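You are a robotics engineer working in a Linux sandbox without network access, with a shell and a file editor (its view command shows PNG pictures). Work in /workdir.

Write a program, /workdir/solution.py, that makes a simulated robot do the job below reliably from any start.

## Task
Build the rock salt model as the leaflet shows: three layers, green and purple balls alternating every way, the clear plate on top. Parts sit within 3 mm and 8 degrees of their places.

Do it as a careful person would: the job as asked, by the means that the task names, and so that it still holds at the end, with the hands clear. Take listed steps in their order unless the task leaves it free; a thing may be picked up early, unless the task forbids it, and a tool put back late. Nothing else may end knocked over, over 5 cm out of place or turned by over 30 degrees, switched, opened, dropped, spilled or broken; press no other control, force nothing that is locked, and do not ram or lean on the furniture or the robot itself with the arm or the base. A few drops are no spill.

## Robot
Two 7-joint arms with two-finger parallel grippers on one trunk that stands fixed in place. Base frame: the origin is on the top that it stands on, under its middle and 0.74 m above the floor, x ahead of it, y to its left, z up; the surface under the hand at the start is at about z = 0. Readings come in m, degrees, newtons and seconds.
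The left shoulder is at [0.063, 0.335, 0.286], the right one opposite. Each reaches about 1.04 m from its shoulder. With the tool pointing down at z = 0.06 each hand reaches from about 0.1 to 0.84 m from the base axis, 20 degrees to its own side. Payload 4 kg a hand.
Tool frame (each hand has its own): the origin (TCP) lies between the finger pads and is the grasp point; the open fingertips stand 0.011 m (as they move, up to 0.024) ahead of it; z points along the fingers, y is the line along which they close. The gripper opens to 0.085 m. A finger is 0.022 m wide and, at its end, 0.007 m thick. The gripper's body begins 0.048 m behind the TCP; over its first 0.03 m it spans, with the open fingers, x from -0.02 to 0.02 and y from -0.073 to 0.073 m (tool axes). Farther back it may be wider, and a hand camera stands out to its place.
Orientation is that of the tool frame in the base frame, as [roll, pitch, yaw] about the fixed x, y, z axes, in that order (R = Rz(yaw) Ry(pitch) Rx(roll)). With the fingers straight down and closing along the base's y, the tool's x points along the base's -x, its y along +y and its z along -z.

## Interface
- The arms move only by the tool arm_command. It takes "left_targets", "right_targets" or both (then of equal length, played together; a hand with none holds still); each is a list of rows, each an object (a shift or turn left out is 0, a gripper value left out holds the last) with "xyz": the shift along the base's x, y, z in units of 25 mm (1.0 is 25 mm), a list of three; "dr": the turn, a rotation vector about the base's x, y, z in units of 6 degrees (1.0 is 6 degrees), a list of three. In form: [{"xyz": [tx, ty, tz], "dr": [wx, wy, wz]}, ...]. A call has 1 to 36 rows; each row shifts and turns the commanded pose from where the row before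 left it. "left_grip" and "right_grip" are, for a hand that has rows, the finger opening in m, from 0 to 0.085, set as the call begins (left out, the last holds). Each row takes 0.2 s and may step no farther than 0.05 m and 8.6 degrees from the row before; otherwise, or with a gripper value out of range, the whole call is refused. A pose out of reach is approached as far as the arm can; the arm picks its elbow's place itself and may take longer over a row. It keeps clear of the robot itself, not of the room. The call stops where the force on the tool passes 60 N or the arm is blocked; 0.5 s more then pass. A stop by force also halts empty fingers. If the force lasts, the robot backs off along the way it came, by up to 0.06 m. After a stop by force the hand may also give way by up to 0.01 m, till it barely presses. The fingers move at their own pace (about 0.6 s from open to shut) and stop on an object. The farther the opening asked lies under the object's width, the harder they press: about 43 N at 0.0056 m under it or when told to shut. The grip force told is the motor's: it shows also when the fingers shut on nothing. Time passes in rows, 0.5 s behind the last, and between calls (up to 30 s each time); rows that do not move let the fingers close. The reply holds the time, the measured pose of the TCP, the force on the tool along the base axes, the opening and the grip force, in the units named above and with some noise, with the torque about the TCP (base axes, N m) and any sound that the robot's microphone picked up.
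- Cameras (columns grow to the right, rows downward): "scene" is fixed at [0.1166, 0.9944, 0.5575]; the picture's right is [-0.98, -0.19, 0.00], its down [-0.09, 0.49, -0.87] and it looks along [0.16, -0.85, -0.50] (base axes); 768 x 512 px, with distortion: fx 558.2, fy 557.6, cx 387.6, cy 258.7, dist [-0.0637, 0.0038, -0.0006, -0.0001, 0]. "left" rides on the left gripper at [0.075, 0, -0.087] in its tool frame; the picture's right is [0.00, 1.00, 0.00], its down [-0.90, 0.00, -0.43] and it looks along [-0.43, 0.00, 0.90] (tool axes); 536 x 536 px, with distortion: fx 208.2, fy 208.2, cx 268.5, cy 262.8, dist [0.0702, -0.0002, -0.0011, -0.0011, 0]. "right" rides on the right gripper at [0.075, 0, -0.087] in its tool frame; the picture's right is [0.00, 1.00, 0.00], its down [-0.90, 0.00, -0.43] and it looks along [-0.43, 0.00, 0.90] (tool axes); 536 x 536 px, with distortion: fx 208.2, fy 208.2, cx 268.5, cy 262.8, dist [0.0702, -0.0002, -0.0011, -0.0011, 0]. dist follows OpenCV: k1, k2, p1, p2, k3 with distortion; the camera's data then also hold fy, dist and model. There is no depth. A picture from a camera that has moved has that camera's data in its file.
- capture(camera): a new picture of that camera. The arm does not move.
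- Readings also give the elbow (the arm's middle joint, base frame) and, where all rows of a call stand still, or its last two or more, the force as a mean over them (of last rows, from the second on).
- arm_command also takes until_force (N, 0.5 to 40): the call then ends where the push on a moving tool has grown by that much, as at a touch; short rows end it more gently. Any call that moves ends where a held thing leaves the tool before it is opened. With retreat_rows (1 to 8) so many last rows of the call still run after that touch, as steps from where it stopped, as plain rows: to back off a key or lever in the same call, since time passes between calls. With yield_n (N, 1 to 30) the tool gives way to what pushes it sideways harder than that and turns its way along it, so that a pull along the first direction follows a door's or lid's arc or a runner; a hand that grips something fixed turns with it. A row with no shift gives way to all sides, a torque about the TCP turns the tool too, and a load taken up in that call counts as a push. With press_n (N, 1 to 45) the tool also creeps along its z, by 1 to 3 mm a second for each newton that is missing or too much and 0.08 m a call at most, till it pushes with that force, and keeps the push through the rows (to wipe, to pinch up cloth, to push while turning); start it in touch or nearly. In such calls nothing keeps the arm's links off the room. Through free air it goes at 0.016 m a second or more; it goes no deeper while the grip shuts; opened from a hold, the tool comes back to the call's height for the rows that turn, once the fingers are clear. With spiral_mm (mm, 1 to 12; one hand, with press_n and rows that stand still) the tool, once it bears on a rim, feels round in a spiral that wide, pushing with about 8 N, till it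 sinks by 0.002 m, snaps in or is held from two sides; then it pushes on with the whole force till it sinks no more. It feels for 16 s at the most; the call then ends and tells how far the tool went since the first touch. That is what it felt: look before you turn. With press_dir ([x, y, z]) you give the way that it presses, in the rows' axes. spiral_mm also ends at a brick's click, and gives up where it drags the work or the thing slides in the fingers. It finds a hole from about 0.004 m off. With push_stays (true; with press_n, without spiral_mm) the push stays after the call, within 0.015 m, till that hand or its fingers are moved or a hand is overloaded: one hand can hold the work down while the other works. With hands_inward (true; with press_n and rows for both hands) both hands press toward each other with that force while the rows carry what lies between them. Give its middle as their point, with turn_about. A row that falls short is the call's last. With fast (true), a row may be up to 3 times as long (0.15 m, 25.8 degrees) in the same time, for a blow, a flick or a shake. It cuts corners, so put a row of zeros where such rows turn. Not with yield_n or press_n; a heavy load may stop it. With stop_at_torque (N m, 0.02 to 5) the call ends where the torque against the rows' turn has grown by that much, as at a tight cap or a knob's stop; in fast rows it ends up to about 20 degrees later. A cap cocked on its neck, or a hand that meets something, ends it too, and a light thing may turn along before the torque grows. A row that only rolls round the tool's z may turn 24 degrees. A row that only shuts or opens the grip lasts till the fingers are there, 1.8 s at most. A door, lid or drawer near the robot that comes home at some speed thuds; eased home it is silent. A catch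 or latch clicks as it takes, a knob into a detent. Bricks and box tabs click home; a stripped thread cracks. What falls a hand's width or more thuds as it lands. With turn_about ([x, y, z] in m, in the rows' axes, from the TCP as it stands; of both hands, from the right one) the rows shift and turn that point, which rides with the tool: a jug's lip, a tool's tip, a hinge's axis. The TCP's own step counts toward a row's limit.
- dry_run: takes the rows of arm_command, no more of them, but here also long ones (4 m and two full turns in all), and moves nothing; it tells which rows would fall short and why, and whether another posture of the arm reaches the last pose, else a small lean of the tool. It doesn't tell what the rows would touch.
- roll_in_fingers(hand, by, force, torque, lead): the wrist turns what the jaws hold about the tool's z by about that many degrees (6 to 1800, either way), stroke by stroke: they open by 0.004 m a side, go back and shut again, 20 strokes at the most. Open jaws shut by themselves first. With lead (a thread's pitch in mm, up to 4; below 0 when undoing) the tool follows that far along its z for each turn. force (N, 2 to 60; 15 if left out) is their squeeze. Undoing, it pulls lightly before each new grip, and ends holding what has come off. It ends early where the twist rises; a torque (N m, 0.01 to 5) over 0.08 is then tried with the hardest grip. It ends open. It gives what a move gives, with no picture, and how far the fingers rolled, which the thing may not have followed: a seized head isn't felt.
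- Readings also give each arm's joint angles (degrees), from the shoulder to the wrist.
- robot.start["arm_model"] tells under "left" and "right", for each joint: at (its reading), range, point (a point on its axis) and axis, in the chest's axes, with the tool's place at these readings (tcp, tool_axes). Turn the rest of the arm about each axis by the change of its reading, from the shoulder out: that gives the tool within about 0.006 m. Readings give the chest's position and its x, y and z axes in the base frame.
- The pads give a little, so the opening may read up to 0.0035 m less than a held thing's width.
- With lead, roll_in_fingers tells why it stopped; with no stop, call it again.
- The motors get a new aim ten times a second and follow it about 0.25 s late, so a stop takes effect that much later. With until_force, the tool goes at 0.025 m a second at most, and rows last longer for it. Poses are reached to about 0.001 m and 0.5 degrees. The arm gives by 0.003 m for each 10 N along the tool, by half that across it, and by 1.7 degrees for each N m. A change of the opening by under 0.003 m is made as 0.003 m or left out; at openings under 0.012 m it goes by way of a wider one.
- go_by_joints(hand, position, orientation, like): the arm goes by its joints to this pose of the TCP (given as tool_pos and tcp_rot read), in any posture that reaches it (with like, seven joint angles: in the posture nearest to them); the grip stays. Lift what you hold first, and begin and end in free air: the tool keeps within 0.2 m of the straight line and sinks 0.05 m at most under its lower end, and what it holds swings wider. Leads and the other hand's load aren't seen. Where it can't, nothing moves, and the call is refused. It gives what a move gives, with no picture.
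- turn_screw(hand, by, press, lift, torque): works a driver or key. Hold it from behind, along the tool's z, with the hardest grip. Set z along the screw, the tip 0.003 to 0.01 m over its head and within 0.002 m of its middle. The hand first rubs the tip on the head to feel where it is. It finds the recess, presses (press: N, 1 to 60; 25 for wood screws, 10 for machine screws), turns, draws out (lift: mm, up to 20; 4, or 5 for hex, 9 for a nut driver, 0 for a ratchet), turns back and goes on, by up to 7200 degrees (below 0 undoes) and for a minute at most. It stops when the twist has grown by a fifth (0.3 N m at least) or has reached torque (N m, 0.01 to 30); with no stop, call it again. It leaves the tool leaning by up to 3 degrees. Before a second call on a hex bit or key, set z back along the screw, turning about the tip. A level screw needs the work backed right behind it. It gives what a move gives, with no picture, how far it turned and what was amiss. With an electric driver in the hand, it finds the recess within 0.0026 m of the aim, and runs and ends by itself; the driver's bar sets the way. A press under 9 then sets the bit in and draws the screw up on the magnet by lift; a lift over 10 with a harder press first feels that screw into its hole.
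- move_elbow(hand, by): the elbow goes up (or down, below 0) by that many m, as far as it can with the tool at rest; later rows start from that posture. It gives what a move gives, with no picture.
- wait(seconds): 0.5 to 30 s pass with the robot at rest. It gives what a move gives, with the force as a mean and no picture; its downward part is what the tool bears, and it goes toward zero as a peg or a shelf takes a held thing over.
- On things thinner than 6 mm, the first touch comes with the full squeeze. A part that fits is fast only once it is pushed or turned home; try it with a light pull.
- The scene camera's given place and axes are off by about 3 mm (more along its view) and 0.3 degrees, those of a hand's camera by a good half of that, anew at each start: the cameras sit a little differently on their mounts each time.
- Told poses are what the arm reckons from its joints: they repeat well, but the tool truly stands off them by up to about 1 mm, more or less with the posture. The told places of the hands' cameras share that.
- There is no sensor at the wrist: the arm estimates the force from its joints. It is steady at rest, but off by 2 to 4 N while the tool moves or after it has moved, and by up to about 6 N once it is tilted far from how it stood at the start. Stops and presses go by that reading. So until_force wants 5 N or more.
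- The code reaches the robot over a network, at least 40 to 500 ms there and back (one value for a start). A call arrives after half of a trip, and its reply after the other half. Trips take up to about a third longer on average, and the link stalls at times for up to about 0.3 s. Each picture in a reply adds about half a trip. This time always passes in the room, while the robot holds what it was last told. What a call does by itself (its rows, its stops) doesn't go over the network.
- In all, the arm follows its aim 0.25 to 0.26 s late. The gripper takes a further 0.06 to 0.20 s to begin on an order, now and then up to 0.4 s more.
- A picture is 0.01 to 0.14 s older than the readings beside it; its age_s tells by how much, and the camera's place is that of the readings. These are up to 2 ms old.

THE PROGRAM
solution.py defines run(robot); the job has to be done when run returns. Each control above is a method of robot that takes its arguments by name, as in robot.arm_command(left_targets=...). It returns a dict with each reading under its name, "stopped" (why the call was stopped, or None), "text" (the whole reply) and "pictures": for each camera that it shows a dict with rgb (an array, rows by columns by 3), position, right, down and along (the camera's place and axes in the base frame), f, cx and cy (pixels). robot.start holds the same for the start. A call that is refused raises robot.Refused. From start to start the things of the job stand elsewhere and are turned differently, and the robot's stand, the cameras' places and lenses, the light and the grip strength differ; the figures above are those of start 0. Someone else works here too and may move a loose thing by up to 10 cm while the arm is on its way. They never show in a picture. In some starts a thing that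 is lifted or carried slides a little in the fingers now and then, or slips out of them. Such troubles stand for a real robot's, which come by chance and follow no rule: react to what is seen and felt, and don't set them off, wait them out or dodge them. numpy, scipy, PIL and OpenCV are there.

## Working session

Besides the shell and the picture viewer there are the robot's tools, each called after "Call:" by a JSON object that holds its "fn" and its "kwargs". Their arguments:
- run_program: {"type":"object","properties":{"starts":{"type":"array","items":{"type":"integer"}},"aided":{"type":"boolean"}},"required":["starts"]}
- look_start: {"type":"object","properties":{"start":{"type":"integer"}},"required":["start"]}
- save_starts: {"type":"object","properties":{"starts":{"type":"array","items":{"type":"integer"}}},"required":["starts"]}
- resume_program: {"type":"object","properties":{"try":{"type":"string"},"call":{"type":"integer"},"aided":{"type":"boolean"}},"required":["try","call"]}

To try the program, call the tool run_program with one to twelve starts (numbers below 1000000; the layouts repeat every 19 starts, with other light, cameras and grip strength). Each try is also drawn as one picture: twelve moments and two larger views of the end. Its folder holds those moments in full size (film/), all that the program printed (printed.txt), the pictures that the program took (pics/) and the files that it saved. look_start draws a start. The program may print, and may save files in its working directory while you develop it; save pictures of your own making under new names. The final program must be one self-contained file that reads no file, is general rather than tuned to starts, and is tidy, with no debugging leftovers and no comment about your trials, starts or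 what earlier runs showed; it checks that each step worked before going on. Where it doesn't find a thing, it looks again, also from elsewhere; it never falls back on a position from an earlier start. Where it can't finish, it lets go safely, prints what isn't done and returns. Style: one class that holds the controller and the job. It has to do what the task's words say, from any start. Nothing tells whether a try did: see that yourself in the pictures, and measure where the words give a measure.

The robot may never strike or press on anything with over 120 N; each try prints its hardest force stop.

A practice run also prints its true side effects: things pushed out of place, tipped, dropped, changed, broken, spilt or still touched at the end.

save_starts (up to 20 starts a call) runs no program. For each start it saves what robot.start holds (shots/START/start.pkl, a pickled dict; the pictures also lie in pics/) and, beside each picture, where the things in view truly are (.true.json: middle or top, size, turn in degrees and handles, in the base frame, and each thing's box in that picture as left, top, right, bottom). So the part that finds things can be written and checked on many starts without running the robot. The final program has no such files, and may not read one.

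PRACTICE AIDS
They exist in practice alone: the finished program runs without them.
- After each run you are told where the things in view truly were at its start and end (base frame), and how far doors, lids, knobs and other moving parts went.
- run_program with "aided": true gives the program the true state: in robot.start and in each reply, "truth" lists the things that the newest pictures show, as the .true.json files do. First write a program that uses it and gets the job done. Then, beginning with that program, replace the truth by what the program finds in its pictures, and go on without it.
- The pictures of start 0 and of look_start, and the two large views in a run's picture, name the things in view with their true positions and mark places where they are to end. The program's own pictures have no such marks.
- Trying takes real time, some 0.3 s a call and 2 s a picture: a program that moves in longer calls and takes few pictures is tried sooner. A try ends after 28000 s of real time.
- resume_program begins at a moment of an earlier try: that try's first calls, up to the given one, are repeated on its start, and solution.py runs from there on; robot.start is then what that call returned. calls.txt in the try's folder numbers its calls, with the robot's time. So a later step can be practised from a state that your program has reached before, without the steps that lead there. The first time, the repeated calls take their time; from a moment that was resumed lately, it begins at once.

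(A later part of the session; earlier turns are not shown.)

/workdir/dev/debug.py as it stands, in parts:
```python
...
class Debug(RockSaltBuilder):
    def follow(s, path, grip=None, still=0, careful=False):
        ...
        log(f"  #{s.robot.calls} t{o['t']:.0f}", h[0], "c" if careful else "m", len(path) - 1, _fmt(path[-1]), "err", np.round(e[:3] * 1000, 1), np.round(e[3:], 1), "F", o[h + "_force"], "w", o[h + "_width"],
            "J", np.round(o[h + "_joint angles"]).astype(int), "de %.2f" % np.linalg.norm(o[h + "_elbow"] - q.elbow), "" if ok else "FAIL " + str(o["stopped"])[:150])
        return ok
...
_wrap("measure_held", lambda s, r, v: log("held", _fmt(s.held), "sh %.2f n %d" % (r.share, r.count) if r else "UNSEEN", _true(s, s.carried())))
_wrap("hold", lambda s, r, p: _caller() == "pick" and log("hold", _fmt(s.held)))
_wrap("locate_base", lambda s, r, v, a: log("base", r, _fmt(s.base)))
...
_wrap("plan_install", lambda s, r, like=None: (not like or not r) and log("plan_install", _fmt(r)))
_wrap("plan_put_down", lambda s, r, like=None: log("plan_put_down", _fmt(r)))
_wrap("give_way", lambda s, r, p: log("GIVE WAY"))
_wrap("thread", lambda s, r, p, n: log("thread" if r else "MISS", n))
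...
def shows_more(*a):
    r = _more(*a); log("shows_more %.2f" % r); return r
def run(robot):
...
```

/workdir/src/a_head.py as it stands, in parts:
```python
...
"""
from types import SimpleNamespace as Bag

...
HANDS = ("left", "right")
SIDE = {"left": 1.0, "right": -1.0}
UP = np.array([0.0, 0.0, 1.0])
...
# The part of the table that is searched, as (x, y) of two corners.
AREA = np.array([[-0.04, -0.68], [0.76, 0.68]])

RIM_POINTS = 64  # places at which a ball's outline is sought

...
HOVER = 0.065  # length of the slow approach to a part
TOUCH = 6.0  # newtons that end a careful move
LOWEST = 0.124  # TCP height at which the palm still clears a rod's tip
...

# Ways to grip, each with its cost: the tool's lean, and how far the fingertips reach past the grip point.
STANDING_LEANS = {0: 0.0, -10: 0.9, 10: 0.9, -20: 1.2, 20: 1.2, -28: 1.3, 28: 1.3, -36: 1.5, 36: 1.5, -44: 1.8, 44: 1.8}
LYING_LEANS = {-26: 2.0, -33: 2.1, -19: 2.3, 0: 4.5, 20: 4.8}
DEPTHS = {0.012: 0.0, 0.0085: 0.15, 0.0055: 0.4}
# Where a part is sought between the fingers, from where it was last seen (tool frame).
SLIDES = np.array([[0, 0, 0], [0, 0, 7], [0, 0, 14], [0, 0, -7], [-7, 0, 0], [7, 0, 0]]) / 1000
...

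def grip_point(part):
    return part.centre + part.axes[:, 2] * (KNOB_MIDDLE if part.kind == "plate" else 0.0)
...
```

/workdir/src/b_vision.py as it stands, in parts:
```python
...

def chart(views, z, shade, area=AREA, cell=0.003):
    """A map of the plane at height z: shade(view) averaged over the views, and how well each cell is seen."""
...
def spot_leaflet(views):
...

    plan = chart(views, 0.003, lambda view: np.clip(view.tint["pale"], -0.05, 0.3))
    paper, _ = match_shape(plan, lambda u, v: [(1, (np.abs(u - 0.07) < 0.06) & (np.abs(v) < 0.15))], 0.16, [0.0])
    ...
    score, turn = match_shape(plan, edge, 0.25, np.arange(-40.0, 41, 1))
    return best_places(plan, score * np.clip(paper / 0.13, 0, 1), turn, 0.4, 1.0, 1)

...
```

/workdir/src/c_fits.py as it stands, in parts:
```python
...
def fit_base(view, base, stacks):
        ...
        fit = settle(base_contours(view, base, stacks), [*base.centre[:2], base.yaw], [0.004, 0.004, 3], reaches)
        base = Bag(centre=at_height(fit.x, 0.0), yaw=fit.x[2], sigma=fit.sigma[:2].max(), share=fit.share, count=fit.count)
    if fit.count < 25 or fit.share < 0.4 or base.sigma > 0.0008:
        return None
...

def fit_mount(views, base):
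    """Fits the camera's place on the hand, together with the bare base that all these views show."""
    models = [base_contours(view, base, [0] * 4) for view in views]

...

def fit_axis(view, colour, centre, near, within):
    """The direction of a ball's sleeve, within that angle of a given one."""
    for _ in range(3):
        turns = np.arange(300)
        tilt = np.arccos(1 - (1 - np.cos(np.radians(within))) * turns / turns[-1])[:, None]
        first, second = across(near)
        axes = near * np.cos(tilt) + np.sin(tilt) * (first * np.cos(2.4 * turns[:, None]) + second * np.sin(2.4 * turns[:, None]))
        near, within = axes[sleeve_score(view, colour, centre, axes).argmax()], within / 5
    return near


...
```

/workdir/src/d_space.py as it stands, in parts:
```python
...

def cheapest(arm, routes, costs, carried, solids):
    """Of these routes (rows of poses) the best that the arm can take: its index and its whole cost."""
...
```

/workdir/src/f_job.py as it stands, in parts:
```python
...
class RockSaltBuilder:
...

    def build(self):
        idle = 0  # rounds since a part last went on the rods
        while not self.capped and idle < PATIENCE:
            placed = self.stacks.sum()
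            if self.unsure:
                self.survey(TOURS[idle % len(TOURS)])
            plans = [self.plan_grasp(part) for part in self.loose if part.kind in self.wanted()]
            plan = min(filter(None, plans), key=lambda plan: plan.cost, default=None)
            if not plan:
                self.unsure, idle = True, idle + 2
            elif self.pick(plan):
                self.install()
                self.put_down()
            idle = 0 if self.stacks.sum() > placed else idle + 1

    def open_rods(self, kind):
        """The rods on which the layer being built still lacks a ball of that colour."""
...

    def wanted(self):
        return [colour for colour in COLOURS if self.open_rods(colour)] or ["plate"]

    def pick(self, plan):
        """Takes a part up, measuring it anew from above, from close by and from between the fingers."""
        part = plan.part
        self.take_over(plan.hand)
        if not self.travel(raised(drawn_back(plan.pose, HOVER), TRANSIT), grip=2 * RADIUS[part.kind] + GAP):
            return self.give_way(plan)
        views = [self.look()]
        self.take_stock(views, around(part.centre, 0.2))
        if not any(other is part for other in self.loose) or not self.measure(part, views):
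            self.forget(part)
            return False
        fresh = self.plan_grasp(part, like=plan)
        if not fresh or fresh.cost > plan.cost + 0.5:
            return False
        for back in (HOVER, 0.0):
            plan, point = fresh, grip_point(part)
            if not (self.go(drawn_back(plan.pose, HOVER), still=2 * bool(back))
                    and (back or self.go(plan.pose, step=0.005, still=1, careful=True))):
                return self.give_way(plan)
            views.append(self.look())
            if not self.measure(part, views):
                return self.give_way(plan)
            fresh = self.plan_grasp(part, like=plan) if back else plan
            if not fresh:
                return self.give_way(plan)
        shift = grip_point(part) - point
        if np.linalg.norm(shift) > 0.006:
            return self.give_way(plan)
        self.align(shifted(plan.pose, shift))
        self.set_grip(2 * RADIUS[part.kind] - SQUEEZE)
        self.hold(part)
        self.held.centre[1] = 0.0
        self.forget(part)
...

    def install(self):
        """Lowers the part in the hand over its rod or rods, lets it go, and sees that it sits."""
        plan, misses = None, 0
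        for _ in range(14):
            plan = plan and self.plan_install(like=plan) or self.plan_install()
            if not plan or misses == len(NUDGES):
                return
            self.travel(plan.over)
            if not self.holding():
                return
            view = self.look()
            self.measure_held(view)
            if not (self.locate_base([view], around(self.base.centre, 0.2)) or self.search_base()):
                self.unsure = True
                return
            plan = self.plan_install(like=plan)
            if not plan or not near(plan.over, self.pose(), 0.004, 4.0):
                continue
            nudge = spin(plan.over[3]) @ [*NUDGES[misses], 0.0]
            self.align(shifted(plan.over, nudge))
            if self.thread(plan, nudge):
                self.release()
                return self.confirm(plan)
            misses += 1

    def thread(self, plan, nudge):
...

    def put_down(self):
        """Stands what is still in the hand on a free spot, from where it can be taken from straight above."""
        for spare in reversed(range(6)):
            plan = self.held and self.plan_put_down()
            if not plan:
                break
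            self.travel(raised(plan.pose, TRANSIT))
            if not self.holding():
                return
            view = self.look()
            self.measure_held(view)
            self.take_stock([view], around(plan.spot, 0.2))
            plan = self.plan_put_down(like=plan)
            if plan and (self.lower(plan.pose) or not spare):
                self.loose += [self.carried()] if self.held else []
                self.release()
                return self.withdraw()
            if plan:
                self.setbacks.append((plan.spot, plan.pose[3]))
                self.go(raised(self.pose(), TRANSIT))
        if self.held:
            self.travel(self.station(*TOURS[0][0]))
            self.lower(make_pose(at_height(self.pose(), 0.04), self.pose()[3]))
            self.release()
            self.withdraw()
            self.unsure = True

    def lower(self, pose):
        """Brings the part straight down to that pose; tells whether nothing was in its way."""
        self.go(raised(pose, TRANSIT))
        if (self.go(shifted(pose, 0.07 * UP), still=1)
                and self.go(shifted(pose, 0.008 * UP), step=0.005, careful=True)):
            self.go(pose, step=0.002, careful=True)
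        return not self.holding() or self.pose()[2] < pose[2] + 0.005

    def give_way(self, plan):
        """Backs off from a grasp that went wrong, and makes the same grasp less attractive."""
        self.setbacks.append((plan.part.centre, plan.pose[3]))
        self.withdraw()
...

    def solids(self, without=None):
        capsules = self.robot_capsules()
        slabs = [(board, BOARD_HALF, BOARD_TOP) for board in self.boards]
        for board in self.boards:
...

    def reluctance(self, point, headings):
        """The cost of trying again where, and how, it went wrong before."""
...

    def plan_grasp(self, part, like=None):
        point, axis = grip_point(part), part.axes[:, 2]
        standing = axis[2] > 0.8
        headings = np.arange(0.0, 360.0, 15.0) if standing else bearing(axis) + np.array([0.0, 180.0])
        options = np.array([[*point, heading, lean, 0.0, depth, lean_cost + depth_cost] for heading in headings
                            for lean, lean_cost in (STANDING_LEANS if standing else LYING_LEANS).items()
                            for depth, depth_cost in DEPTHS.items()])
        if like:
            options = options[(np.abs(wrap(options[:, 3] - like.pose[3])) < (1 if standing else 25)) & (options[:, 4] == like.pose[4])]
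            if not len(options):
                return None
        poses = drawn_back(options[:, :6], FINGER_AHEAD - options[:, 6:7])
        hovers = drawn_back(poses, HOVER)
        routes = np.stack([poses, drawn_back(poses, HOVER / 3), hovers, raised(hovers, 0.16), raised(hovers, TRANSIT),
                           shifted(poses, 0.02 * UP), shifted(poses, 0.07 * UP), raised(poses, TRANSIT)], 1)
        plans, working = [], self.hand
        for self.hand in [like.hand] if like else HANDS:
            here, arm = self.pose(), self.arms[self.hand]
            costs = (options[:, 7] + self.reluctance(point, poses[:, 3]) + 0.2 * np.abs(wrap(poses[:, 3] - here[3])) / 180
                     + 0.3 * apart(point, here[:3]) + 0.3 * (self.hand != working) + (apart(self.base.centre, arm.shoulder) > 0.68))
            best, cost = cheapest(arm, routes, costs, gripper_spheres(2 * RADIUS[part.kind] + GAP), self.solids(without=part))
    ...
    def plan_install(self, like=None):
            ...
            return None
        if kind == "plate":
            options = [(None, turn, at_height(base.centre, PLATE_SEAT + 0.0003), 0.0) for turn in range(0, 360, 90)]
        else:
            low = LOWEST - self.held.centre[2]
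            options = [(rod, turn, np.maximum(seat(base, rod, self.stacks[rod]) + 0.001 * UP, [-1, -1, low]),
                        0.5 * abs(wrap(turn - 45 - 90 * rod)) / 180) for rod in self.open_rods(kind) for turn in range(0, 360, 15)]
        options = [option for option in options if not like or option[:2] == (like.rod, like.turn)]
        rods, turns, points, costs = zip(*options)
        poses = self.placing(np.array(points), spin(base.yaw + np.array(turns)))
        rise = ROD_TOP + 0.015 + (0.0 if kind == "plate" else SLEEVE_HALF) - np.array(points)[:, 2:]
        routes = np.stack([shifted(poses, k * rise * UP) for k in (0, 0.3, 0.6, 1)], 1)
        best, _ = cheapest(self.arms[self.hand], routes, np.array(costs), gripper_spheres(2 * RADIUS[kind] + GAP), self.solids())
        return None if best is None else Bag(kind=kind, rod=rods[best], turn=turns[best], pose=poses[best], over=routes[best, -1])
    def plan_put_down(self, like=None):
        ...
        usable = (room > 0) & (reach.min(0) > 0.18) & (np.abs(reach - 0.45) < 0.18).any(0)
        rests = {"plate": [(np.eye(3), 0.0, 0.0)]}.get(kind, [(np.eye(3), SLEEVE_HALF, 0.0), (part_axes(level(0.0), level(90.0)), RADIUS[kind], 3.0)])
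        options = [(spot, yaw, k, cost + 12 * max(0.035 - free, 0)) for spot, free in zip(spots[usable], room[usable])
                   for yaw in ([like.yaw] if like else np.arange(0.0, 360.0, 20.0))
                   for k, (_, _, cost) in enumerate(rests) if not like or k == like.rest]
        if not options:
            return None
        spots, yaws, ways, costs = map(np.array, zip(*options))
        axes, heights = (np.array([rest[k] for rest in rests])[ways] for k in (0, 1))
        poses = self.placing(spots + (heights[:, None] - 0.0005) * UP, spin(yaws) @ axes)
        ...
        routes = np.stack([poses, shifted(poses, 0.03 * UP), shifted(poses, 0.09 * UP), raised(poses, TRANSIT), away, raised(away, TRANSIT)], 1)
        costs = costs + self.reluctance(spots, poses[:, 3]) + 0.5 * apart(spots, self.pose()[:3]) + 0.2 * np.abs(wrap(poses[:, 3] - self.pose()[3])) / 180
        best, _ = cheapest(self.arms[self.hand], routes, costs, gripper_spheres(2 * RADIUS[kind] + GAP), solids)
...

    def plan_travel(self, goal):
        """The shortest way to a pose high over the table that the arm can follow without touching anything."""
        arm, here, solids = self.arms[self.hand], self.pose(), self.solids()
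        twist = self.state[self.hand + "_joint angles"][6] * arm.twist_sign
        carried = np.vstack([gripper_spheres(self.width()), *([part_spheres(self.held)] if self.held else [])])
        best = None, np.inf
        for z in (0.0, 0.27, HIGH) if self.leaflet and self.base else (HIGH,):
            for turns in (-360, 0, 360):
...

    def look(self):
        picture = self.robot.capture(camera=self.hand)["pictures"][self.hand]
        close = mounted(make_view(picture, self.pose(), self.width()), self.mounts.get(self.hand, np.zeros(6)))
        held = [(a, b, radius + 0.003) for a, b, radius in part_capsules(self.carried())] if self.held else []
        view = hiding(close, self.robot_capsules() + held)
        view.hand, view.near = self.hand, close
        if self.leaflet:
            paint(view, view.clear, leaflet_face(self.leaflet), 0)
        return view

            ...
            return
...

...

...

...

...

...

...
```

```bash
cd /workdir && python - <<'E'
import re
def sub(path, old, new, count=1):
    s=open(path).read(); assert s.count(old)>=1, (path, old[:60]); assert count==0 or s.count(old)==count, (s.count(old), old[:60]); open(path,'w').write(s.replace(old,new))
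A,B,C,D,F=['src/%s.py'%n for n in ('a_head','b_vision','c_fits','d_space','f_job')]
sub(A,'''AREA = np.array([[-0.04, -0.68], [0.76, 0.68]])
''','''AREA = np.array([[-0.04, -0.68], [0.76, 0.68]])
AHEAD = np.array([[0.3, -0.6], [0.8, 0.6]])  # where the leaflet stands
''')
sub(A,'TOUCH = 6.0 ','TOUCH = 7.0 ')
sub(A,'''# Ways to grip, each with its cost: the tool's lean, and how far the fingertips reach past the grip point.
STANDING_LEANS = {0: 0.0, -10: 0.9, 10: 0.9, -20: 1.2, 20: 1.2, -28: 1.3, 28: 1.3, -36: 1.5, 36: 1.5, -44: 1.8, 44: 1.8}
LYING_LEANS = {-26: 2.0, -33: 2.1, -19: 2.3, 0: 4.5, 20: 4.8}
DEPTHS = {0.012: 0.0, 0.0085: 0.15, 0.0055: 0.4}
''','''# Ways to grip: the tool's lean, and how far the fingertips reach past the grip point (with a cost).
LEANS = (0, -10, 10, -20, 20, -28, 28, -36, 36, -44, 44)
DEPTHS = {0.012: 0.0, 0.0085: 0.15, 0.0055: 0.4}
# What a grip costs, by the lean at which the tool will then hold the part upright. A slight lean
# goes straight to the rods, a greater one needs a second grip, and beyond that it takes a third.
UPRIGHT_COSTS = {-50: 4.5, -44: 1.8, -20: 1.2, -10: 0.9, 0: 0.0, 10: 0.9, 20: 1.2, 44: 1.8, 64: 2.1, 71: 2.5, 74: 4.5}
''')
sub(B,'''    plan = chart(views, 0.003, lambda view: np.clip(view.tint["pale"], -0.05, 0.3))''','''    plan = chart(views, 0.003, lambda view: np.clip(view.tint["pale"], -0.05, 0.3), AHEAD)''')
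sub(B,'def chart(views, z, shade, area=AREA, cell=0.003):','def chart(views, z, shade, area, cell=0.003):')
sub(C,'''def fit_axis(view, colour, centre, near, within):
    """The direction of a ball's sleeve, within that angle of a given one."""
    for _ in range(3):
        turns = np.arange(300)
        tilt = np.arccos(1 - (1 - np.cos(np.radians(within))) * turns / turns[-1])[:, None]
        first, second = across(near)
        axes = near * np.cos(tilt) + np.sin(tilt) * (first * np.cos(2.4 * turns[:, None]) + second * np.sin(2.4 * turns[:, None]))
        near, within = axes[sleeve_score(view, colour, centre, axes).argmax()], within / 5
    return near
''','''def fit_axis(view, colour, centre, expected):
    """The direction of a ball's sleeve: the expected one, unless the picture clearly shows another."""
    best, steps = expected, np.arange(300)[:, None]
    for within in np.radians([90.0, 18.0, 3.6]):
        tilt = np.arccos(1 - (1 - np.cos(within)) * steps / steps[-1])
        first, second = across(best)
        axes = best * np.cos(tilt) + np.sin(tilt) * (first * np.cos(2.4 * steps) + second * np.sin(2.4 * steps))
        best = axes[sleeve_score(view, colour, centre, axes).argmax()]
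    before, after = sleeve_score(view, colour, centre, np.array([expected, best]))
    return best if after > before + 0.009 else expected
''')
sub(C,'''        base = Bag(centre=at_height(fit.x, 0.0), yaw=fit.x[2], sigma=fit.sigma[:2].max(), share=fit.share, count=fit.count)
    if fit.count < 25 or fit.share < 0.4 or base.sigma > 0.0008:''','''        base = Bag(centre=at_height(fit.x, 0.0), yaw=fit.x[2])
    if fit.count < 25 or fit.share < 0.4 or fit.sigma[:2].max() > 0.0008:''')
sub(C,'''def fit_mount(views, base):
    """Fits the camera's place on the hand, together with the bare base that all these views show."""
    models = [base_contours(view, base, [0] * 4) for view in views]''','''def fit_mount(views, base, stacks):
    """Fits the camera's place on the hand, together with the base that all these views show."""
    models = [base_contours(view, base, stacks) for view in views]''')
sub(F,'''        axis = fit_axis(view, part.kind, fit.centre, UP, 90.0)
''','''        axis = fit_axis(view, part.kind, fit.centre, UP)
''')
sub(F,'''            axis = fit_axis(view, part.kind, fit.centre, part.axes[:, 2], 45.0)
            if angle_between(axis, part.axes[:, 2]) > 4:
                part.axes = part_axes(axis, part.axes[:, 1])
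''','''            part.axes = held_axes(fit_axis(view, part.kind, fit.centre, part.axes[:, 2]))
''')
sub(F,'''            axis = self.held.axes[:, 2]
            self.held.axes = part_axes(axis * np.sign(dot(axis, [0.6, 0.0, -0.8])), [0.0, -1.0, 0.0])
''','''            self.held.axes = held_axes(self.held.axes[:, 2])
''')
sub(A,'''def grip_point(part):''','''def held_axes(axis):
    """A held ball's axes in the tool frame, with that end of its sleeve up which is easier to turn up."""
    return part_axes(axis * np.sign(dot(axis, [0.2, 0.0, -1.0])), [0.0, -1.0, 0.0])


def grip_point(part):''')
E
grep -n "LYING_LEANS\|STANDING_LEANS" src/*.py
```

```text
src/f_job.py:241:                            for lean, lean_cost in (STANDING_LEANS if standing else LYING_LEANS).items()
```

```bash
cd /workdir && cat > /tmp/ed.py <<'E'
import re
A,B,C,D,F=['/workdir/src/%s.py'%n for n in ('a_head','b_vision','c_fits','d_space','f_job')]
def sub(path, old, new, count=1):
    s=open(path).read(); assert s.count(old)>=1, (path, old[:60]); assert count==0 or s.count(old)==count, (s.count(old), old[:60]); open(path,'w').write(s.replace(old,new))
def method(name, new, path=F, indent='    '):
    s=open(path).read()
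    m=re.search(r'^%sdef %s\(.*?(?=^(?:%sdef |%s# ---|def |class )|\Z)'%(indent,name,indent,indent), s, re.S|re.M); assert m, name
    gap=m[0][len(m[0].rstrip('\n')):]
    open(path,'w').write(s[:m.start()]+(new.strip('\n')+gap if new else '')+s[m.end():])
def function(path,name,new): method(name,new,path,'')
E
cat > /tmp/e1.py <<'E'
exec(open('/tmp/ed.py').read())
method('build','''
    def build(self):
        idle = 0  # rounds since a part last went on the rods
        while not self.capped and not self.held and idle < PATIENCE:
            placed = self.stacks.sum()
            if self.unsure:
                self.survey(TOURS[idle % len(TOURS)])
            plans = [self.plan_grasp(part) for part in self.loose if part.kind in self.wanted()]
            plan = min(filter(None, plans), key=lambda plan: plan.cost, default=None)
            if not plan:
                self.unsure, idle = True, idle + 2
            elif self.pick(plan):
                self.install()
                self.put_down()
            idle = 0 if self.stacks.sum() > placed else idle + 1
''')
method('wanted','''
    def wanted(self):
        return [] if self.capped else [colour for colour in COLOURS if self.open_rods(colour)] or ["plate"]
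''')
method('pick','''
    def pick(self, plan):
        """Takes a part up, measuring it anew from above, from close by and from between the fingers."""
        part = plan.part
        self.take_over(plan.hand)
        if not self.travel(raised(drawn_back(plan.pose, HOVER), TRANSIT), grip=2 * RADIUS[part.kind] + GAP):
            return self.give_way(plan)
        view = self.look()
        self.take_stock([view], around(part.centre, 0.2))
        views = [view.whole]
        if not any(other is part for other in self.loose) or not self.measure(part, views):
            self.forget(part)
            return False
        fresh = self.plan_grasp(part, like=plan)
        if not fresh or fresh.cost > plan.cost + 0.5:
            return False
        if not self.go(drawn_back(fresh.pose, HOVER), still=2):
            return self.give_way(plan)
        views.append(self.look().whole)
        fresh = self.measure(part, views) and self.plan_grasp(part, like=plan)
        if not (fresh and self.go(drawn_back(fresh.pose, HOVER)) and self.ease_to(fresh.pose)):
            return self.give_way(plan)
        aim = grip_point(part)
        views.append(self.look().whole)
        if not self.measure(part, views) or np.linalg.norm(grip_point(part) - aim) > 0.006:
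            return self.give_way(plan)
        self.align(shifted(fresh.pose, grip_point(part) - aim))
        self.grasp(part)
        if self.holding() and self.go(shifted(self.pose(), 0.02 * UP), step=0.01):
            self.go(raised(self.pose(), TRANSIT))
        return self.holding() or self.give_way(plan)
''')
method('install','''
    def install(self):
        """Lowers the part in the hand over its rod or rods, lets it go, and sees that it sits."""
        plan, misses = None, 0
        for _ in range(2 * len(NUDGES)):
            plan = plan and self.plan_install(like=plan) or self.plan_install()
            if not plan or misses == len(NUDGES) or not self.travel(plan.over) or not self.holding():
                return
            view = self.look()
            self.measure_held(view)
            if self.locate_base([view], around(self.base.centre, 0.2)):
                self.recount([view], (1,))
            elif not self.search_base():
                self.unsure = True
                return
            plan = self.holding() and self.plan_install(like=plan)
            if not plan or not near(plan.over, self.pose(), 0.004, 4.0):
                continue
            nudge = spin(plan.over[3]) @ [*NUDGES[misses], 0.0]
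            self.align(shifted(plan.over, nudge))
            if self.thread(plan, nudge):
                self.release()
                return self.confirm(plan)
            misses += 1
''')
method('put_down','''
    def put_down(self):
        """Stands what is still in the hand on a free spot, from where it can be taken from straight above."""
        for _ in range(6):
            plan = self.held and self.plan_put_down()
            if not plan:
                break
            if self.travel(raised(plan.pose, TRANSIT)) and self.holding():
                view = self.look()
                self.measure_held(view)
                self.take_stock([view], around(plan.spot, 0.2))
                fresh = self.plan_put_down(like=plan)
                if fresh and self.lower(fresh.pose):
                    self.loose.append(self.carried())
                    self.release()
                    return self.withdraw()
            self.setbacks.append(Bag(point=plan.spot, heading=plan.pose[3], hand=self.hand))
            self.go(raised(self.pose(), TRANSIT))
        if self.holding():
            self.let_go()

    def let_go(self):
        """Lowers the part in the hand till it touches something, and leaves it there."""
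        self.travel(self.station(*TOURS[0][0]))
        self.lower(make_pose(at_height(self.pose(), 0.03), self.pose()[3]))
        self.release()
        self.withdraw()
        self.unsure = True
''')
method('lower','''
    def lower(self, pose):
        """Brings the part straight down to that pose; tells whether nothing was in its way."""
        if (self.go(raised(pose, TRANSIT)) and self.go(shifted(pose, 0.07 * UP), still=1)
                and self.ease_to(shifted(pose, 0.008 * UP))):
            self.go(pose, step=0.002, careful=True)
        return self.holding() and near(self.pose(), pose, 0.005, 3.0)
''')
sub(F,'self.setbacks.append((plan.part.centre, plan.pose[3]))','self.setbacks.append(Bag(point=plan.part.centre, heading=plan.pose[3], hand=plan.hand))')
sub(F,'''    def solids(self, without=None):
        capsules = self.robot_capsules()
''','''    def solids(self, hand=None, without=None):
        """What that hand has to keep clear of."""
        hand = hand or self.hand
        far_shoulder = self.arms[OTHER[hand]].shoulder
        capsules = self.robot_capsules(hand) + [(far_shoulder, far_shoulder, 0.11)]
''')
method('robot_capsules','''
    def robot_capsules(self, hand):
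        """The stand, the shoulders, and the other arm as it is parked while that hand works."""
        capsules = [(np.zeros(3), 0.07 * UP, 0.055), (np.array([-0.035, 0, 0.1]), np.array([-0.135, 0, 0.7]), 0.03)]
        for arm in self.arms.values():
            capsules += [(at_height(arm.shoulder, 0.0), arm.shoulder, 0.055), (arm.shoulder, arm.shoulder, 0.072)]
        idle = OTHER[hand]
        parked = self.station(*PARK, idle)
        limb = posture(self.arms[idle], parked)
        elbow = np.array(self.state[idle + "_elbow"]) if near(self.pose(idle), parked, 0.02, 10.0) else limb.elbow
        joints = [self.arms[idle].shoulder, elbow, limb.wrist, parked[:3]]
        return capsules + [(a, b, 0.07) for a, b in zip(joints, joints[1:])]
''')
method('reluctance','''
    def reluctance(self, hand, point, headings):
        """The cost of trying again where, and how, it went wrong before."""
        return sum((apart(point, setback.point) < 0.02)
                   * (0.1 + (setback.hand == hand) * (0.15 + 0.4 * (np.abs(wrap(headings - setback.heading)) < 25)))
                   for setback in self.setbacks)
''')
method('plan_grasp','''
    def plan_grasp(self, part, like=None):
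        """The best hand and pose to grip a part with; given an earlier plan, the best that resembles it."""
        point = grip_point(part)
        poses, costs = grasps(part, like and like.pose)
        if not len(poses):
            return None
        hovers = drawn_back(poses, HOVER)
        routes = np.stack([poses, drawn_back(poses, HOVER / 3), hovers, raised(hovers, 0.16), raised(hovers, TRANSIT),
                           shifted(poses, 0.02 * UP), shifted(poses, 0.07 * UP), raised(poses, TRANSIT)], 1)
        plans = []
        for hand in [like.hand] if like else HANDS:
            here, arm = self.pose(hand), self.arms[hand]
            effort = (self.reluctance(hand, point, poses[:, 3]) + np.abs(wrap(poses[:, 3] - here[3])) / 900
                      + 0.3 * apart(point, here[:3]) + 0.3 * (hand != self.hand) + (apart(self.base.centre, arm.shoulder) > 0.68))
            best, cost = cheapest(arm, routes, costs + effort, open_hand(part.kind), self.solids(hand, without=part))
            if best is not None:
                plans.append(Bag(part=part, hand=hand, pose=poses[best], cost=cost))
        return min(plans, key=lambda plan: plan.cost, default=None)
''')
sub(D,'def cheapest(','''def open_hand(kind):
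    """The hand's spheres as it opens for a part of that kind."""
    return gripper_spheres(2 * RADIUS[kind] + GAP)


def grasps(part, like=None):
    """Tool poses that grip a part, and their costs; given a pose, only those that resemble it."""
    axis = part.axes[:, 2]
    standing = axis[2] > 0.8
    headings = np.arange(0.0, 360.0, 15.0) if standing else bearing(axis) + np.array([0.0, 180.0])
    if like is not None:
        headings = headings[np.abs(wrap(headings - like[3])) < (1 if standing else 25)]
    poses, costs = [], []
    for heading, lean, depth in product(headings, LEANS if like is None else [like[4]], DEPTHS):
        tilt = np.degrees(np.arctan2(dot(axis, level(heading)), axis[2]))
        upright = wrap(lean + tilt - 12, 180) + 12
        poses.append(drawn_back(make_pose(grip_point(part), heading, lean), FINGER_AHEAD - depth))
        costs.append(np.interp(upright, *zip(*UPRIGHT_COSTS.items())) + DEPTHS[depth] + (0 if standing else 0.02 * abs(lean)))
    return np.array(poses), np.array(costs)


def cheapest(''')
sub(A,'from types import','from itertools import product\nfrom types import')
sub(A,'SIDE = {','OTHER = dict(zip(HANDS, reversed(HANDS)))\nSIDE = {')
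sub(F,'''        rods, turns, points, costs = zip(*options)
''','''        if not options:
            return None
        rods, turns, points, costs = zip(*options)
''')
sub(F,'gripper_spheres(2 * RADIUS[kind] + GAP)','open_hand(kind)',2)
sub(F,'''        rests = {"plate": [(np.eye(3), 0.0, 0.0)]}.get(kind, [(np.eye(3), SLEEVE_HALF, 0.0), (part_axes(level(0.0), level(90.0)), RADIUS[kind], 3.0)])
''','''        if kind == "plate":
            rests = [(np.eye(3), 0.0, 0.0)]
        else:
            rests = [(np.eye(3), SLEEVE_HALF, 0.0)] + [(part_axes(level(way), level(90.0)), RADIUS[kind], 3.0) for way in (0.0, 180.0)]
''')
sub(F,'costs = costs + self.reluctance(spots, poses[:, 3])','costs = costs + self.reluctance(self.hand, spots, poses[:, 3])')
sub(F,'def plan_travel(self, goal):','def plan_travel(self, goal, heights=(HIGH,)):')
sub(F,'for z in (0.0, 0.27, HIGH) if self.leaflet and self.base else (HIGH,):','for z in heights:')
sub(F,'''twist = self.state[self.hand + "_joint angles"][6] * arm.twist_sign''','''twist = self.joints()[6] * arm.twist_sign''')
method('look','''
    def look(self):
        """A picture from the hand at work, in which the robot, the leaflet and the held part count as unseen."""
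        picture = self.robot.capture(camera=self.hand)["pictures"][self.hand]
        whole = mounted(make_view(picture, self.pose(), self.width()), self.mounts.get(self.hand, np.zeros(6)))
        held = [(a, b, radius + 0.003) for a, b, radius in part_capsules(self.carried())] if self.held else []
        view = hiding(whole, self.robot_capsules(self.hand) + held)
        view.hand, view.whole = self.hand, whole
        if self.leaflet:
            paint(view, view.clear, leaflet_face(self.leaflet), 0)
        return view
''')
sub(F,'view.near','view.whole')
method('survey','''
    def survey(self, tour):
        """Looks the whole table over with both hands, and builds the model of it anew."""
        views = []
        for hand in self.hands():
            self.take_over(hand)
            for station in tour:
                self.travel(self.station(*station, hand), grip=WIDE)
                views.append(self.look())
        self.leaflet = next(iter(spot_leaflet([view.whole for view in views])), self.leaflet)
        for view in views if self.leaflet else ():
            paint(view, view.clear, leaflet_face(self.leaflet), 0)
        self.loose = []
        if not (self.take_stock(views, AREA) and self.leaflet):
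            self.loose = []
            return
        nearest = min(HANDS, key=lambda hand: apart(self.base.centre, self.arms[hand].shoulder))
        for hand in self.hands():
            if hand not in self.mounts:
                self.take_over(hand)
                self.calibrate([view for view in views if view.hand == hand])
            elif hand == nearest:
                self.take_over(hand)
                self.inspect()
        self.unsure = False

    def circle(self):
        """Pictures of the base from three sides."""
        shoulder, views = self.arms[self.hand].shoulder, []
        azimuth, reach = bearing(self.base.centre - shoulder), apart(self.base.centre, shoulder)
        above = at_height(shoulder + level(azimuth) * np.clip(reach, 0.25, 0.62), TRANSIT)
        for turn in (-120.0, 0.0, 120.0):
            self.travel(make_pose(above, azimuth + SIDE[self.hand] * turn))
            views.append(self.look())
        return views
''')
method('calibrate','''
    def calibrate(self, views):
        """Finds how the camera sits on the hand, from pictures of the base taken from several sides."""
        for _ in range(2):
            views += self.circle()
            self.locate_base(views[-1:], around(self.base.centre, 0.2))
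            bases = [fit_base(view, self.base, self.stacks) for view in views]
            agreeing = [view for view, base in zip(views, bases) if base and apart(base.centre, self.base.centre) < 0.012]
            if len(agreeing) >= 4:
                self.mounts[self.hand] = fit_mount(agreeing, self.base, self.stacks).x[3:]
                return

    def inspect(self):
        """Sees what is on the rods: a part that slipped from the fingers may have fallen into place."""
        views = self.circle()
        if self.locate_base(views, around(self.base.centre, 0.2)):
            self.capped = self.stacks.min() == LAYERS and sum(map(self.shows_plate, views)) >= 2
            if not self.capped:
                self.recount(views, (1, -1))

    def recount(self, views, changes):
        """Makes these changes to the count of balls on any rod, where the pictures clearly ask for it."""
        for rod, change in product(range(4), changes):
            other = self.stacks + change * (np.arange(4) == rod)
            if 0 <= other[rod] <= LAYERS:
                evidence = sum(shows_more(view, self.base, np.minimum(self.stacks, other), rod) for view in views)
                if change * evidence > 0.45 * np.sqrt(len(views)):
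                    self.stacks = other
''')
sub(F,'''                part.axes = held_axes''','''                part.axes = held_axes''') if False else None
sub(F,'''    def station(self, x, y, z, heading):
        return make_pose([x, y * SIDE[self.hand], z], heading * SIDE[self.hand])
''','''    def joints(self):
        return self.state[self.hand + "_joint angles"]

    def hands(self):
        """Both hands, the one at work first."""
        return self.hand, OTHER[self.hand]

    def station(self, x, y, z, heading, hand=None):
        side = SIDE[hand or self.hand]
        return make_pose([x, y * side, z], heading * side)
''')
sub(F,'self.station(*station, hand)','self.station(*station)')
method('travel','''
    def ease_to(self, goal):
        """Moves slowly, stopping at a touch. The force reading is noisy, so a first stop is tried once more."""
        for _ in range(2):
            if self.go(goal, step=0.005, still=1, careful=True) or near(self.pose(), goal, 0.002, 2.0):
                return True
        return False

    def travel(self, goal, grip=None):
        """Takes the hand over the table to a pose; tells whether it got there, with room left in its joints."""
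        loaded = bool(self.held)
        for heights in (0.0, 0.27, HIGH), (0.27, HIGH), (HIGH,):
            self.unwind()
            arrived = self.follow(self.plan_travel(goal, heights if self.leaflet and self.base else (HIGH,)), grip=grip, still=2)
            if loaded and not self.holding():
                return False
            if arrived and abs(self.joints()[0]) < 135:
                return True
            if not arrived and self.pose()[2] > ROD_TOP + 0.02:
                homeward = level(bearing(self.station(*PARK) - self.pose()))
                self.go(shifted(self.pose(), 0.04 * homeward))
        return False

    def unwind(self):
        """Turns a wound-up shoulder back, at the reach where its first and third joints lie in line."""
        if abs(self.joints()[0]) < 125 and abs(self.joints()[2]) < 80:
            return
        arm = self.arms[self.hand]
        upper, fore, tool = arm.links
        reach = np.sqrt(fore ** 2 - (arm.shoulder[2] + upper - HIGH - tool) ** 2)
        self.follow(self.plan_travel(make_pose(at_height(arm.shoulder + reach * level(0.0), HIGH), self.pose()[3])))
        self.state = self.robot.move_elbow(hand=self.hand, by=0.3)
        with suppress(self.robot.Refused):
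            self.state = self.robot.go_by_joints(hand=self.hand, position=self.state[self.hand + "_tool_pos"],
                                                 orientation=self.state[self.hand + "_tcp_rot"], like=[0, 0, 0, *self.joints()[3:]])
''')
sub(A,'from itertools','from contextlib import suppress\nfrom itertools')
method('hold','''
    def grasp(self, part):
        """Shuts the fingers on a part, which then rides with the tool."""
        self.set_grip(2 * RADIUS[part.kind] - SQUEEZE)
        self.forget(part)
        pose = self.pose()
        axes = tool_axes(pose).T
        self.held = Bag(kind=part.kind, centre=axes @ (part.centre - pose[:3]) * [1, 0, 1], axes=axes @ part.axes)
        if part.kind != "plate":
            self.held.axes = held_axes(self.held.axes[:, 2])
''')
sub(F,'''            plan = plan and self.plan_install(like=plan) or self.plan_install()
            if not plan or''','''            plan = self.held and (plan and self.plan_install(like=plan) or self.plan_install())
            if not plan or''')
E
python /tmp/e1.py && sed -i 's/_wrap("hold", lambda s, r, p: _caller() == "pick" and/_wrap("grasp", lambda s, r, p:/' dev/debug.py && cat >> /tmp/x <<'E'
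E
python - <<'E'
s=open('/workdir/dev/debug.py').read()
s=s.replace('''_wrap("give_way"''','''_wrap("inspect", lambda s, r: log("INSPECT", s.stacks, s.capped))
_unwind = RockSaltBuilder.unwind
def _u(s):
    j = s.joints(); _unwind(s); j != s.joints() and log("UNWIND", j, s.joints())
Debug.unwind = _u
_recount = RockSaltBuilder.recount
def _r(s, *a):
    j = s.stacks.copy(); _recount(s, *a); (j != s.stacks).any() and log("RECOUNT", j, s.stacks)
Debug.recount = _r
_wrap("give_way"''')
s=s.replace('''"FAIL " + str(o["stopped"])[:150])''','''"FAIL " + str(o["stopped"] or [l for l in o["text"].split("\\n") if "out of reach" in l])[:190])''')
s=s.replace('''r = _more(*a); log("shows_more %.2f" % r); return r''','''r = _more(*a); traceback.extract_stack()[-2].name == "confirm" and log("shows_more %.2f" % r); return r''')
open('/workdir/dev/debug.py','w').write(s)
E
./build.sh d
```

```text
1582 solution.py
```

```bash
cd /workdir && cat > /tmp/e2.py <<'E'
exec(open('/tmp/ed.py').read())
sub(F,'''        self.leaflet = next(iter(spot_leaflet([view.whole for view in views])), self.leaflet)
''','''        self.leaflet = spot_leaflet([hiding(view.whole, self.robot_capsules(view.hand)) for view in views]) or self.leaflet
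''')
sub(B,'''    return best_places(plan, score * np.clip(paper / 0.13, 0, 1), turn, 0.4, 1.0, 1)''','''    return next(iter(best_places(plan, score * np.clip(paper / 0.13, 0, 1), turn, 0.4, 1.0, 1)), None)''')
sub(F,'while not self.capped and not self.held and idle','while not self.capped and idle')
sub(F,' or not self.travel(plan.over) or not self.holding():',' or not self.travel(plan.over):')
sub(F,'if self.travel(raised(plan.pose, TRANSIT)) and self.holding():','if self.travel(raised(plan.pose, TRANSIT)):')
E
python /tmp/e2.py; ./build.sh d; cat > dev/t3.py <<'E'
from ld import *
for r in sorted(glob.glob('/workdir/runs/%s'%sys.argv[1])):
    r=r.split('/')[-1]; ns=[n for _,n in frames(r,'survey')]
    groups=np.split(ns,np.where(np.diff(ns)>1)[0]+1)
    for g in groups[:3]:
        if len(g)>8: g=g[:8]
        bv=[load(r,int(n)) for n in g]; b=bv[-1][0]; views=[v for _,v in bv]
        L=spot_leaflet([hiding(v.whole,b.robot_capsules(v.hand)) for v in views])
        T=[t for v in views for t in v.d['truth'] or [] if 'leaflet' in t['name']]
        if L and T: print(r[4:],g[0],len(g),L.centre[:2],L.yaw,'score %.2f'%L.score,'err',(L.centre+level(L.yaw)*0.0965-T[0]['centre'])[:2]*1000,'%.1f'%wrap(L.yaw-T[0].get('turn',T[0].get('yaw',0))-90))
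        else: print(r[4:],g[0],len(g),L,len(T))
E
python dev/t3.py '008_start*'
```

```text
1582 solution.py
start19 1 6 namespace(centre=array([0.53, 0.2 , 0.  ]), yaw=-5.0, score=np.float64(0.6565417140298798)) 0
start2 1 6 namespace(centre=array([ 0.59, -0.01,  0.  ]), yaw=0.0, score=np.float64(1.0138133764266968)) 0
start2 22 8 [ 0.59 -0.02] 0.0 score 0.97 err [-1.5 -3. ] 0.0
start2 55 8 [ 0.59 -0.02] 0.0 score 0.96 err [-1.5 -3. ] 0.0
start20 1 6 [ 0.51 -0.09] 4.0 score 0.98 err [ 2.26 -2.27] 0.0
start23 1 6 [0.53 0.13] -9.0 score 0.46 err [ -5.69 -58.1 ] -1.0
start24 1 6 [0.47 0.1 ] 7.0 score 1.01 err [ 0.78 -0.24] 0.0
start25 1 6 [0.47 0.39] 0.0 score 1.00 err [  5.5 123. ] 1.0
start25 16 8 [0.47 0.39] 0.0 score 1.08 err [  2.5 129. ] 1.0
start26 1 6 [0.45 0.07] -8.0 score 0.99 err [-0.44  0.57] 1.0
start26 87 6 namespace(centre=array([0.45, 0.07, 0.  ]), yaw=-9.0, score=np.float64(0.9933372735977173)) 0
start27 1 6 [0.5  0.05] 16.0 score 0.97 err [ 1.76 -4.4 ] 0.0
start28 1 6 [0.53 0.05] 11.0 score 0.96 err [3.73 1.41] 0.0
start29 1 6 [0.46 0.13] 0.0 score 0.88 err [-1.5 -2. ] 1.0
start29 100 6 [0.46 0.13] 0.0 score 0.88 err [-1.5 -2. ] 1.0
start30 1 6 namespace(centre=array([0.56, 0.17, 0.  ]), yaw=3.0, score=np.float64(0.670256006672985)) 0
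start31 1 6 namespace(centre=array([0.58, 0.08, 0.  ]), yaw=-2.0, score=np.float64(0.9363130927085876)) 0
start31 79 8 [0.58 0.08] -3.0 score 0.93 err [ 0.37 -3.05] 0.0
```

```bash
cd /workdir && grep -m1 SURVEY runs/008_start25/log.txt | cut -c1-80; cat > dev/t2.py <<'E'
from ld import *
ims=[];names=[]
for r in ('008_start23','008_start25','008_start19','008_start30'):
    bv=[load(r,n) for n in range(1,7)]; b=bv[-1][0]; views=[hiding(v.whole,b.robot_capsules(v.hand)) for _,v in bv]
    plan=chart(views,0.003,lambda v:np.clip(v.tint['pale'],-.05,.3),AHEAD)
    rgb=np.dstack([chart(views,0.003,lambda v:v.image[...,k],AHEAD).value for k in range(3)])
    for im in (np.clip(rgb,0,255),np.dstack([(plan.value+.05)/.35*255]*2+[plan.seen*255])):
        ims.append(cv2.resize(im[::-1,::-1].astype(np.uint8),None,fx=1.7,fy=1.7)); names.append(r)
sheet(ims,2,'/tmp/a.png',names)
E
python dev/t2.py
```

```text
SURVEY {centre=[0.4670 0.2680 0.0000] yaw=0.000} {centre=[0.2719 0.1659 0.0000] 
```

View /tmp/a.png

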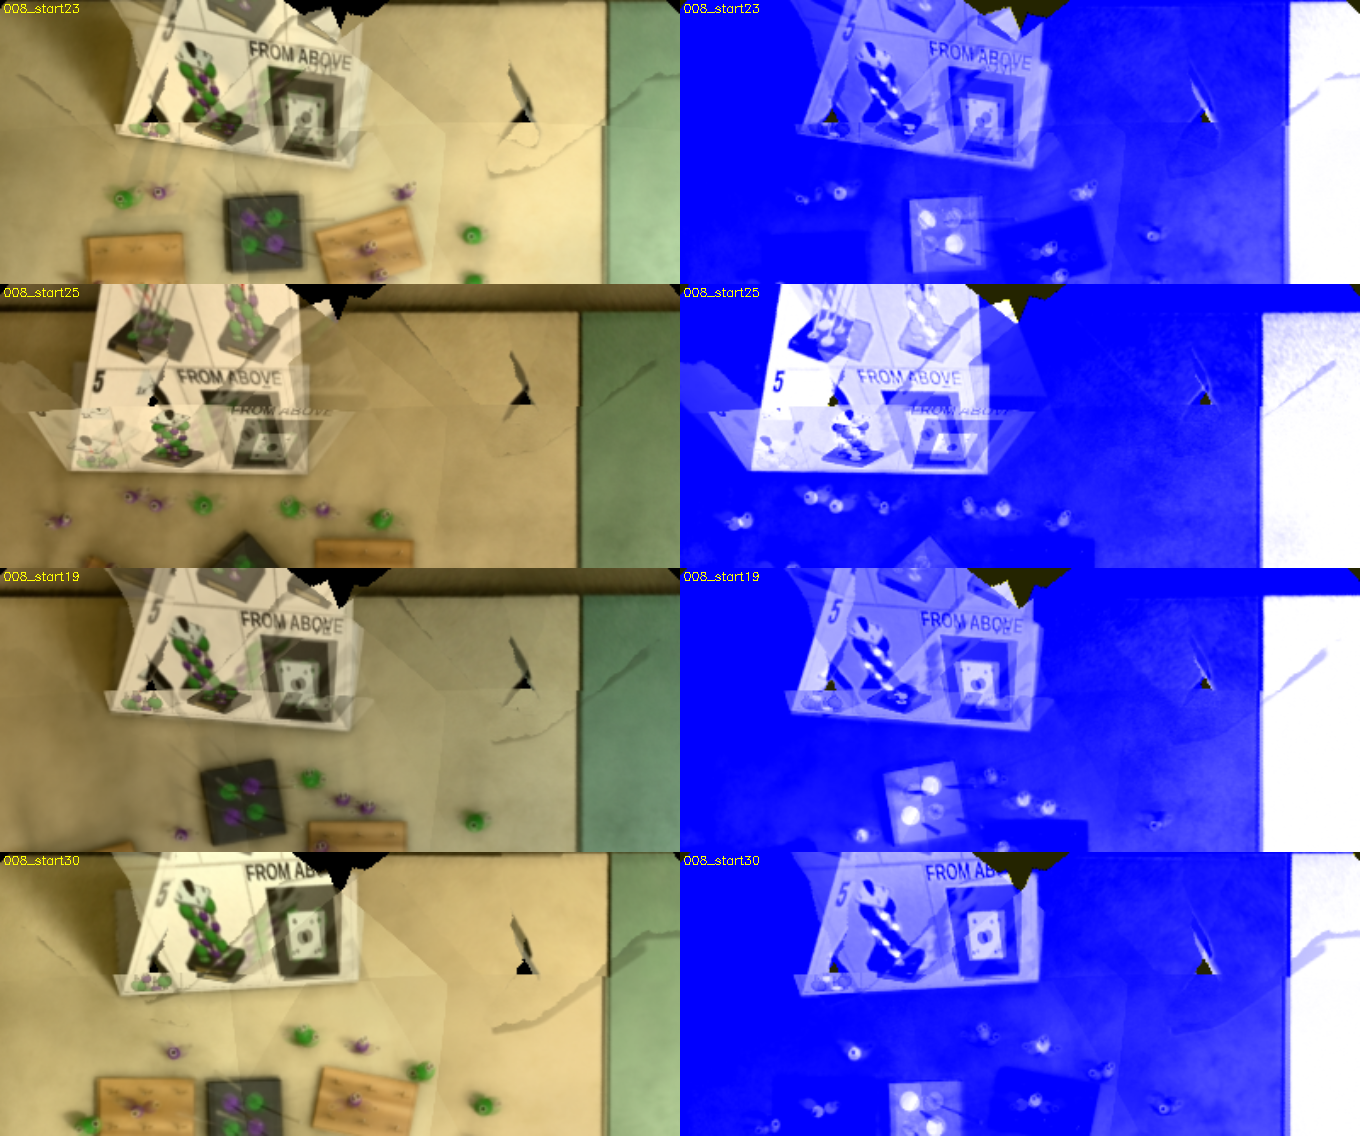

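```bash
cd /workdir && cat > dev/t2.py <<'E'
from ld import *
for r,x in (('008_start25',.467),('008_start23',.53)):
    bv=[load(r,n) for n in range(1,7)]; b=bv[-1][0]; views=[hiding(v.whole,b.robot_capsules(v.hand)) for _,v in bv]
    plan=chart(views,0.003,lambda v:np.clip(v.tint['pale'],-.05,.3),AHEAD)
    g=np.clip(np.gradient(plan.value,axis=0)/0.03,-1,1)
    i=int((x-.3)/.003)
    print(np.round(g[i-8:i+9,200:400:10],1)[::2])
    paper,_=match_shape(plan,lambda u,v:[(1,(np.abs(u-0.07)<0.06)&(np.abs(v)<0.15))],0.16,[0.0]); print(paper[i,200:400:10])
    plan.value=g*cv2.erode(plan.seen,np.ones((5,5)))
    def edge(u, v):
        beyond = np.abs(v) - LEAFLET_HALF
        return [(1, (np.abs(u) < 0.003) & (beyond < 0)), (-0.4, (np.abs(u) < 0.003) & (beyond > 0) & (beyond < 0.03))]
    s,t=match_shape(plan,edge,.25,np.arange(-40.,41,1)); print(s[i-8:i+9,200:400:10].max(0))
E
python dev/t2.py
```

```text
[[-0.1  0.  -0.   0.  -0.  -0.1 -0.1  0.   0.  -0.  -0.  -0.3 -0.1 -0.5 -0.1  0.  -0.  -0.2 -0.   0. ]
 [ 0.1  0.1 -0.  -0.   0.   0.  -0.2 -0.   0.  -0.  -0.1 -0.2  0.  -0.2 -0.1 -0.1 -0.  -0.  -0.  -0. ]
 [-0.2 -0.1 -0.  -0.1 -0.2 -0.1 -0.1 -0.1 -0.1 -0.1 -0.1 -0.  -0.  -0.  -0.   0.   0.  -0.   0.   0. ]
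 [-0.   0.1  0.8  0.5  0.3  0.1  0.1  0.1  0.  -0.   0.   0.   0.  -0.  -0.  -0.  -0.   0.   0.  -0. ]
 [-0.  -0.1  1.   1.   1.   1.   1.   1.   1.   1.   1.   1.   1.   1.   1.   0.6  0.  -0.  -0.   0. ]
 [ 0.1  0.   0.5 -0.8 -1.  -1.  -0.3  1.   1.   1.   1.   1.   1.   1.   1.   1.   1.   0.   0.  -0. ]
 [-0.   0.1  0.4 -0.4 -1.  -1.  -1.   0.1  0.2 -1.  -1.   0.3  0.5  0.3  0.1  0.5  0.6  0.  -0.   0. ]
 [-0.1  0.  -0.2  0.1 -1.  -1.  -1.  -0.1  0.1 -1.  -0.4 -1.   0.1 -0.  -0.4 -0.1  0.  -0.   0.  -0. ]
 [ 0.   0.2  0.  -0.1  1.   1.   0.  -0.2 -0.5 -0.7 -1.  -0.2  0.2  0.2  0.4  0.4  0.2  0.   0.   0. ]]
[0.03 0.05 0.07 0.09 0.12 0.13 0.15 0.17 0.18 0.19 0.21 0.21 0.2  0.19 0.16 0.14 0.14 0.13 0.11 0.08]
[0.25 0.34 0.56 0.48 0.54 0.57 0.69 0.75 0.86 0.94 0.74 0.8  0.84 0.97 0.54 0.49 0.51 0.79 0.67 0.41]
[[ 1.   0.7  0.1  0.   0.  -0.   0.   0.  -0.   0.  -0.  -0.  -0.   0.  -0.  -0.   0.   0.   0.   0. ]
 [ 0.8  1.   1.  -0.  -0.   0.  -0.1 -0.1 -0.1 -0.  -0.   0.  -0.1  0.   0.   0.  -0.  -0.  -0.   0. ]
 [-0.6 -1.   1.   1.   0.4 -0.1 -0.  -0.2 -0.   0.   0.   0.   0.   0.  -0.  -0.  -0.  -0.   0.  -0. ]
 [-0.2 -0.8 -1.   0.9  1.   0.8  0.  -0.1 -0.  -0.  -0.   0.1 -0.  -0.   0.  -0.   0.  -0.  -0.   0. ]
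 [-0.1 -0.3 -0.9 -1.   0.6  1.   1.  -0.  -0.   0.  -0.  -0.  -0.  -0.  -0.   0.   0.   0.   0.  -0. ]
 [-0.2  0.2 -0.2 -1.   0.3  0.4  1.   1.   0.  -0.  -0.  -0.  -0.   0.   0.   0.   0.   0.   0.   0. ]
 [-0.1  1.   0.   0.   0.2  0.1  0.2  0.8  1.   0.1 -0.   0.  -0.  -0.  -0.  -0.   0.  -0.   0.   0. ]
 [ 1.  -0.1  1.  -0.  -0.1  0.  -1.   0.2  0.3  1.   0.5 -0.1  0.   0.  -0.   0.   0.   0.  -0.  -0. ]
 [ 0.4  1.  -0.5  1.   0.   0.1 -0.3 -1.   0.4  0.3  1.   1.  -0.  -0.  -0.   0.  -0.   0.   0.   0. ]]
[ 0.05  0.06  0.07  0.08  0.07  0.06  0.06  0.06  0.05  0.04  0.03  0.01 -0.   -0.01 -0.02 -0.03 -0.03 -0.04 -0.05 -0.05]
[0.47 0.51 0.59 0.68 0.77 0.74 0.92 0.7  0.63 0.67 0.64 0.52 0.27 0.33 0.57 0.39 0.42 0.21 0.29 0.32]
```

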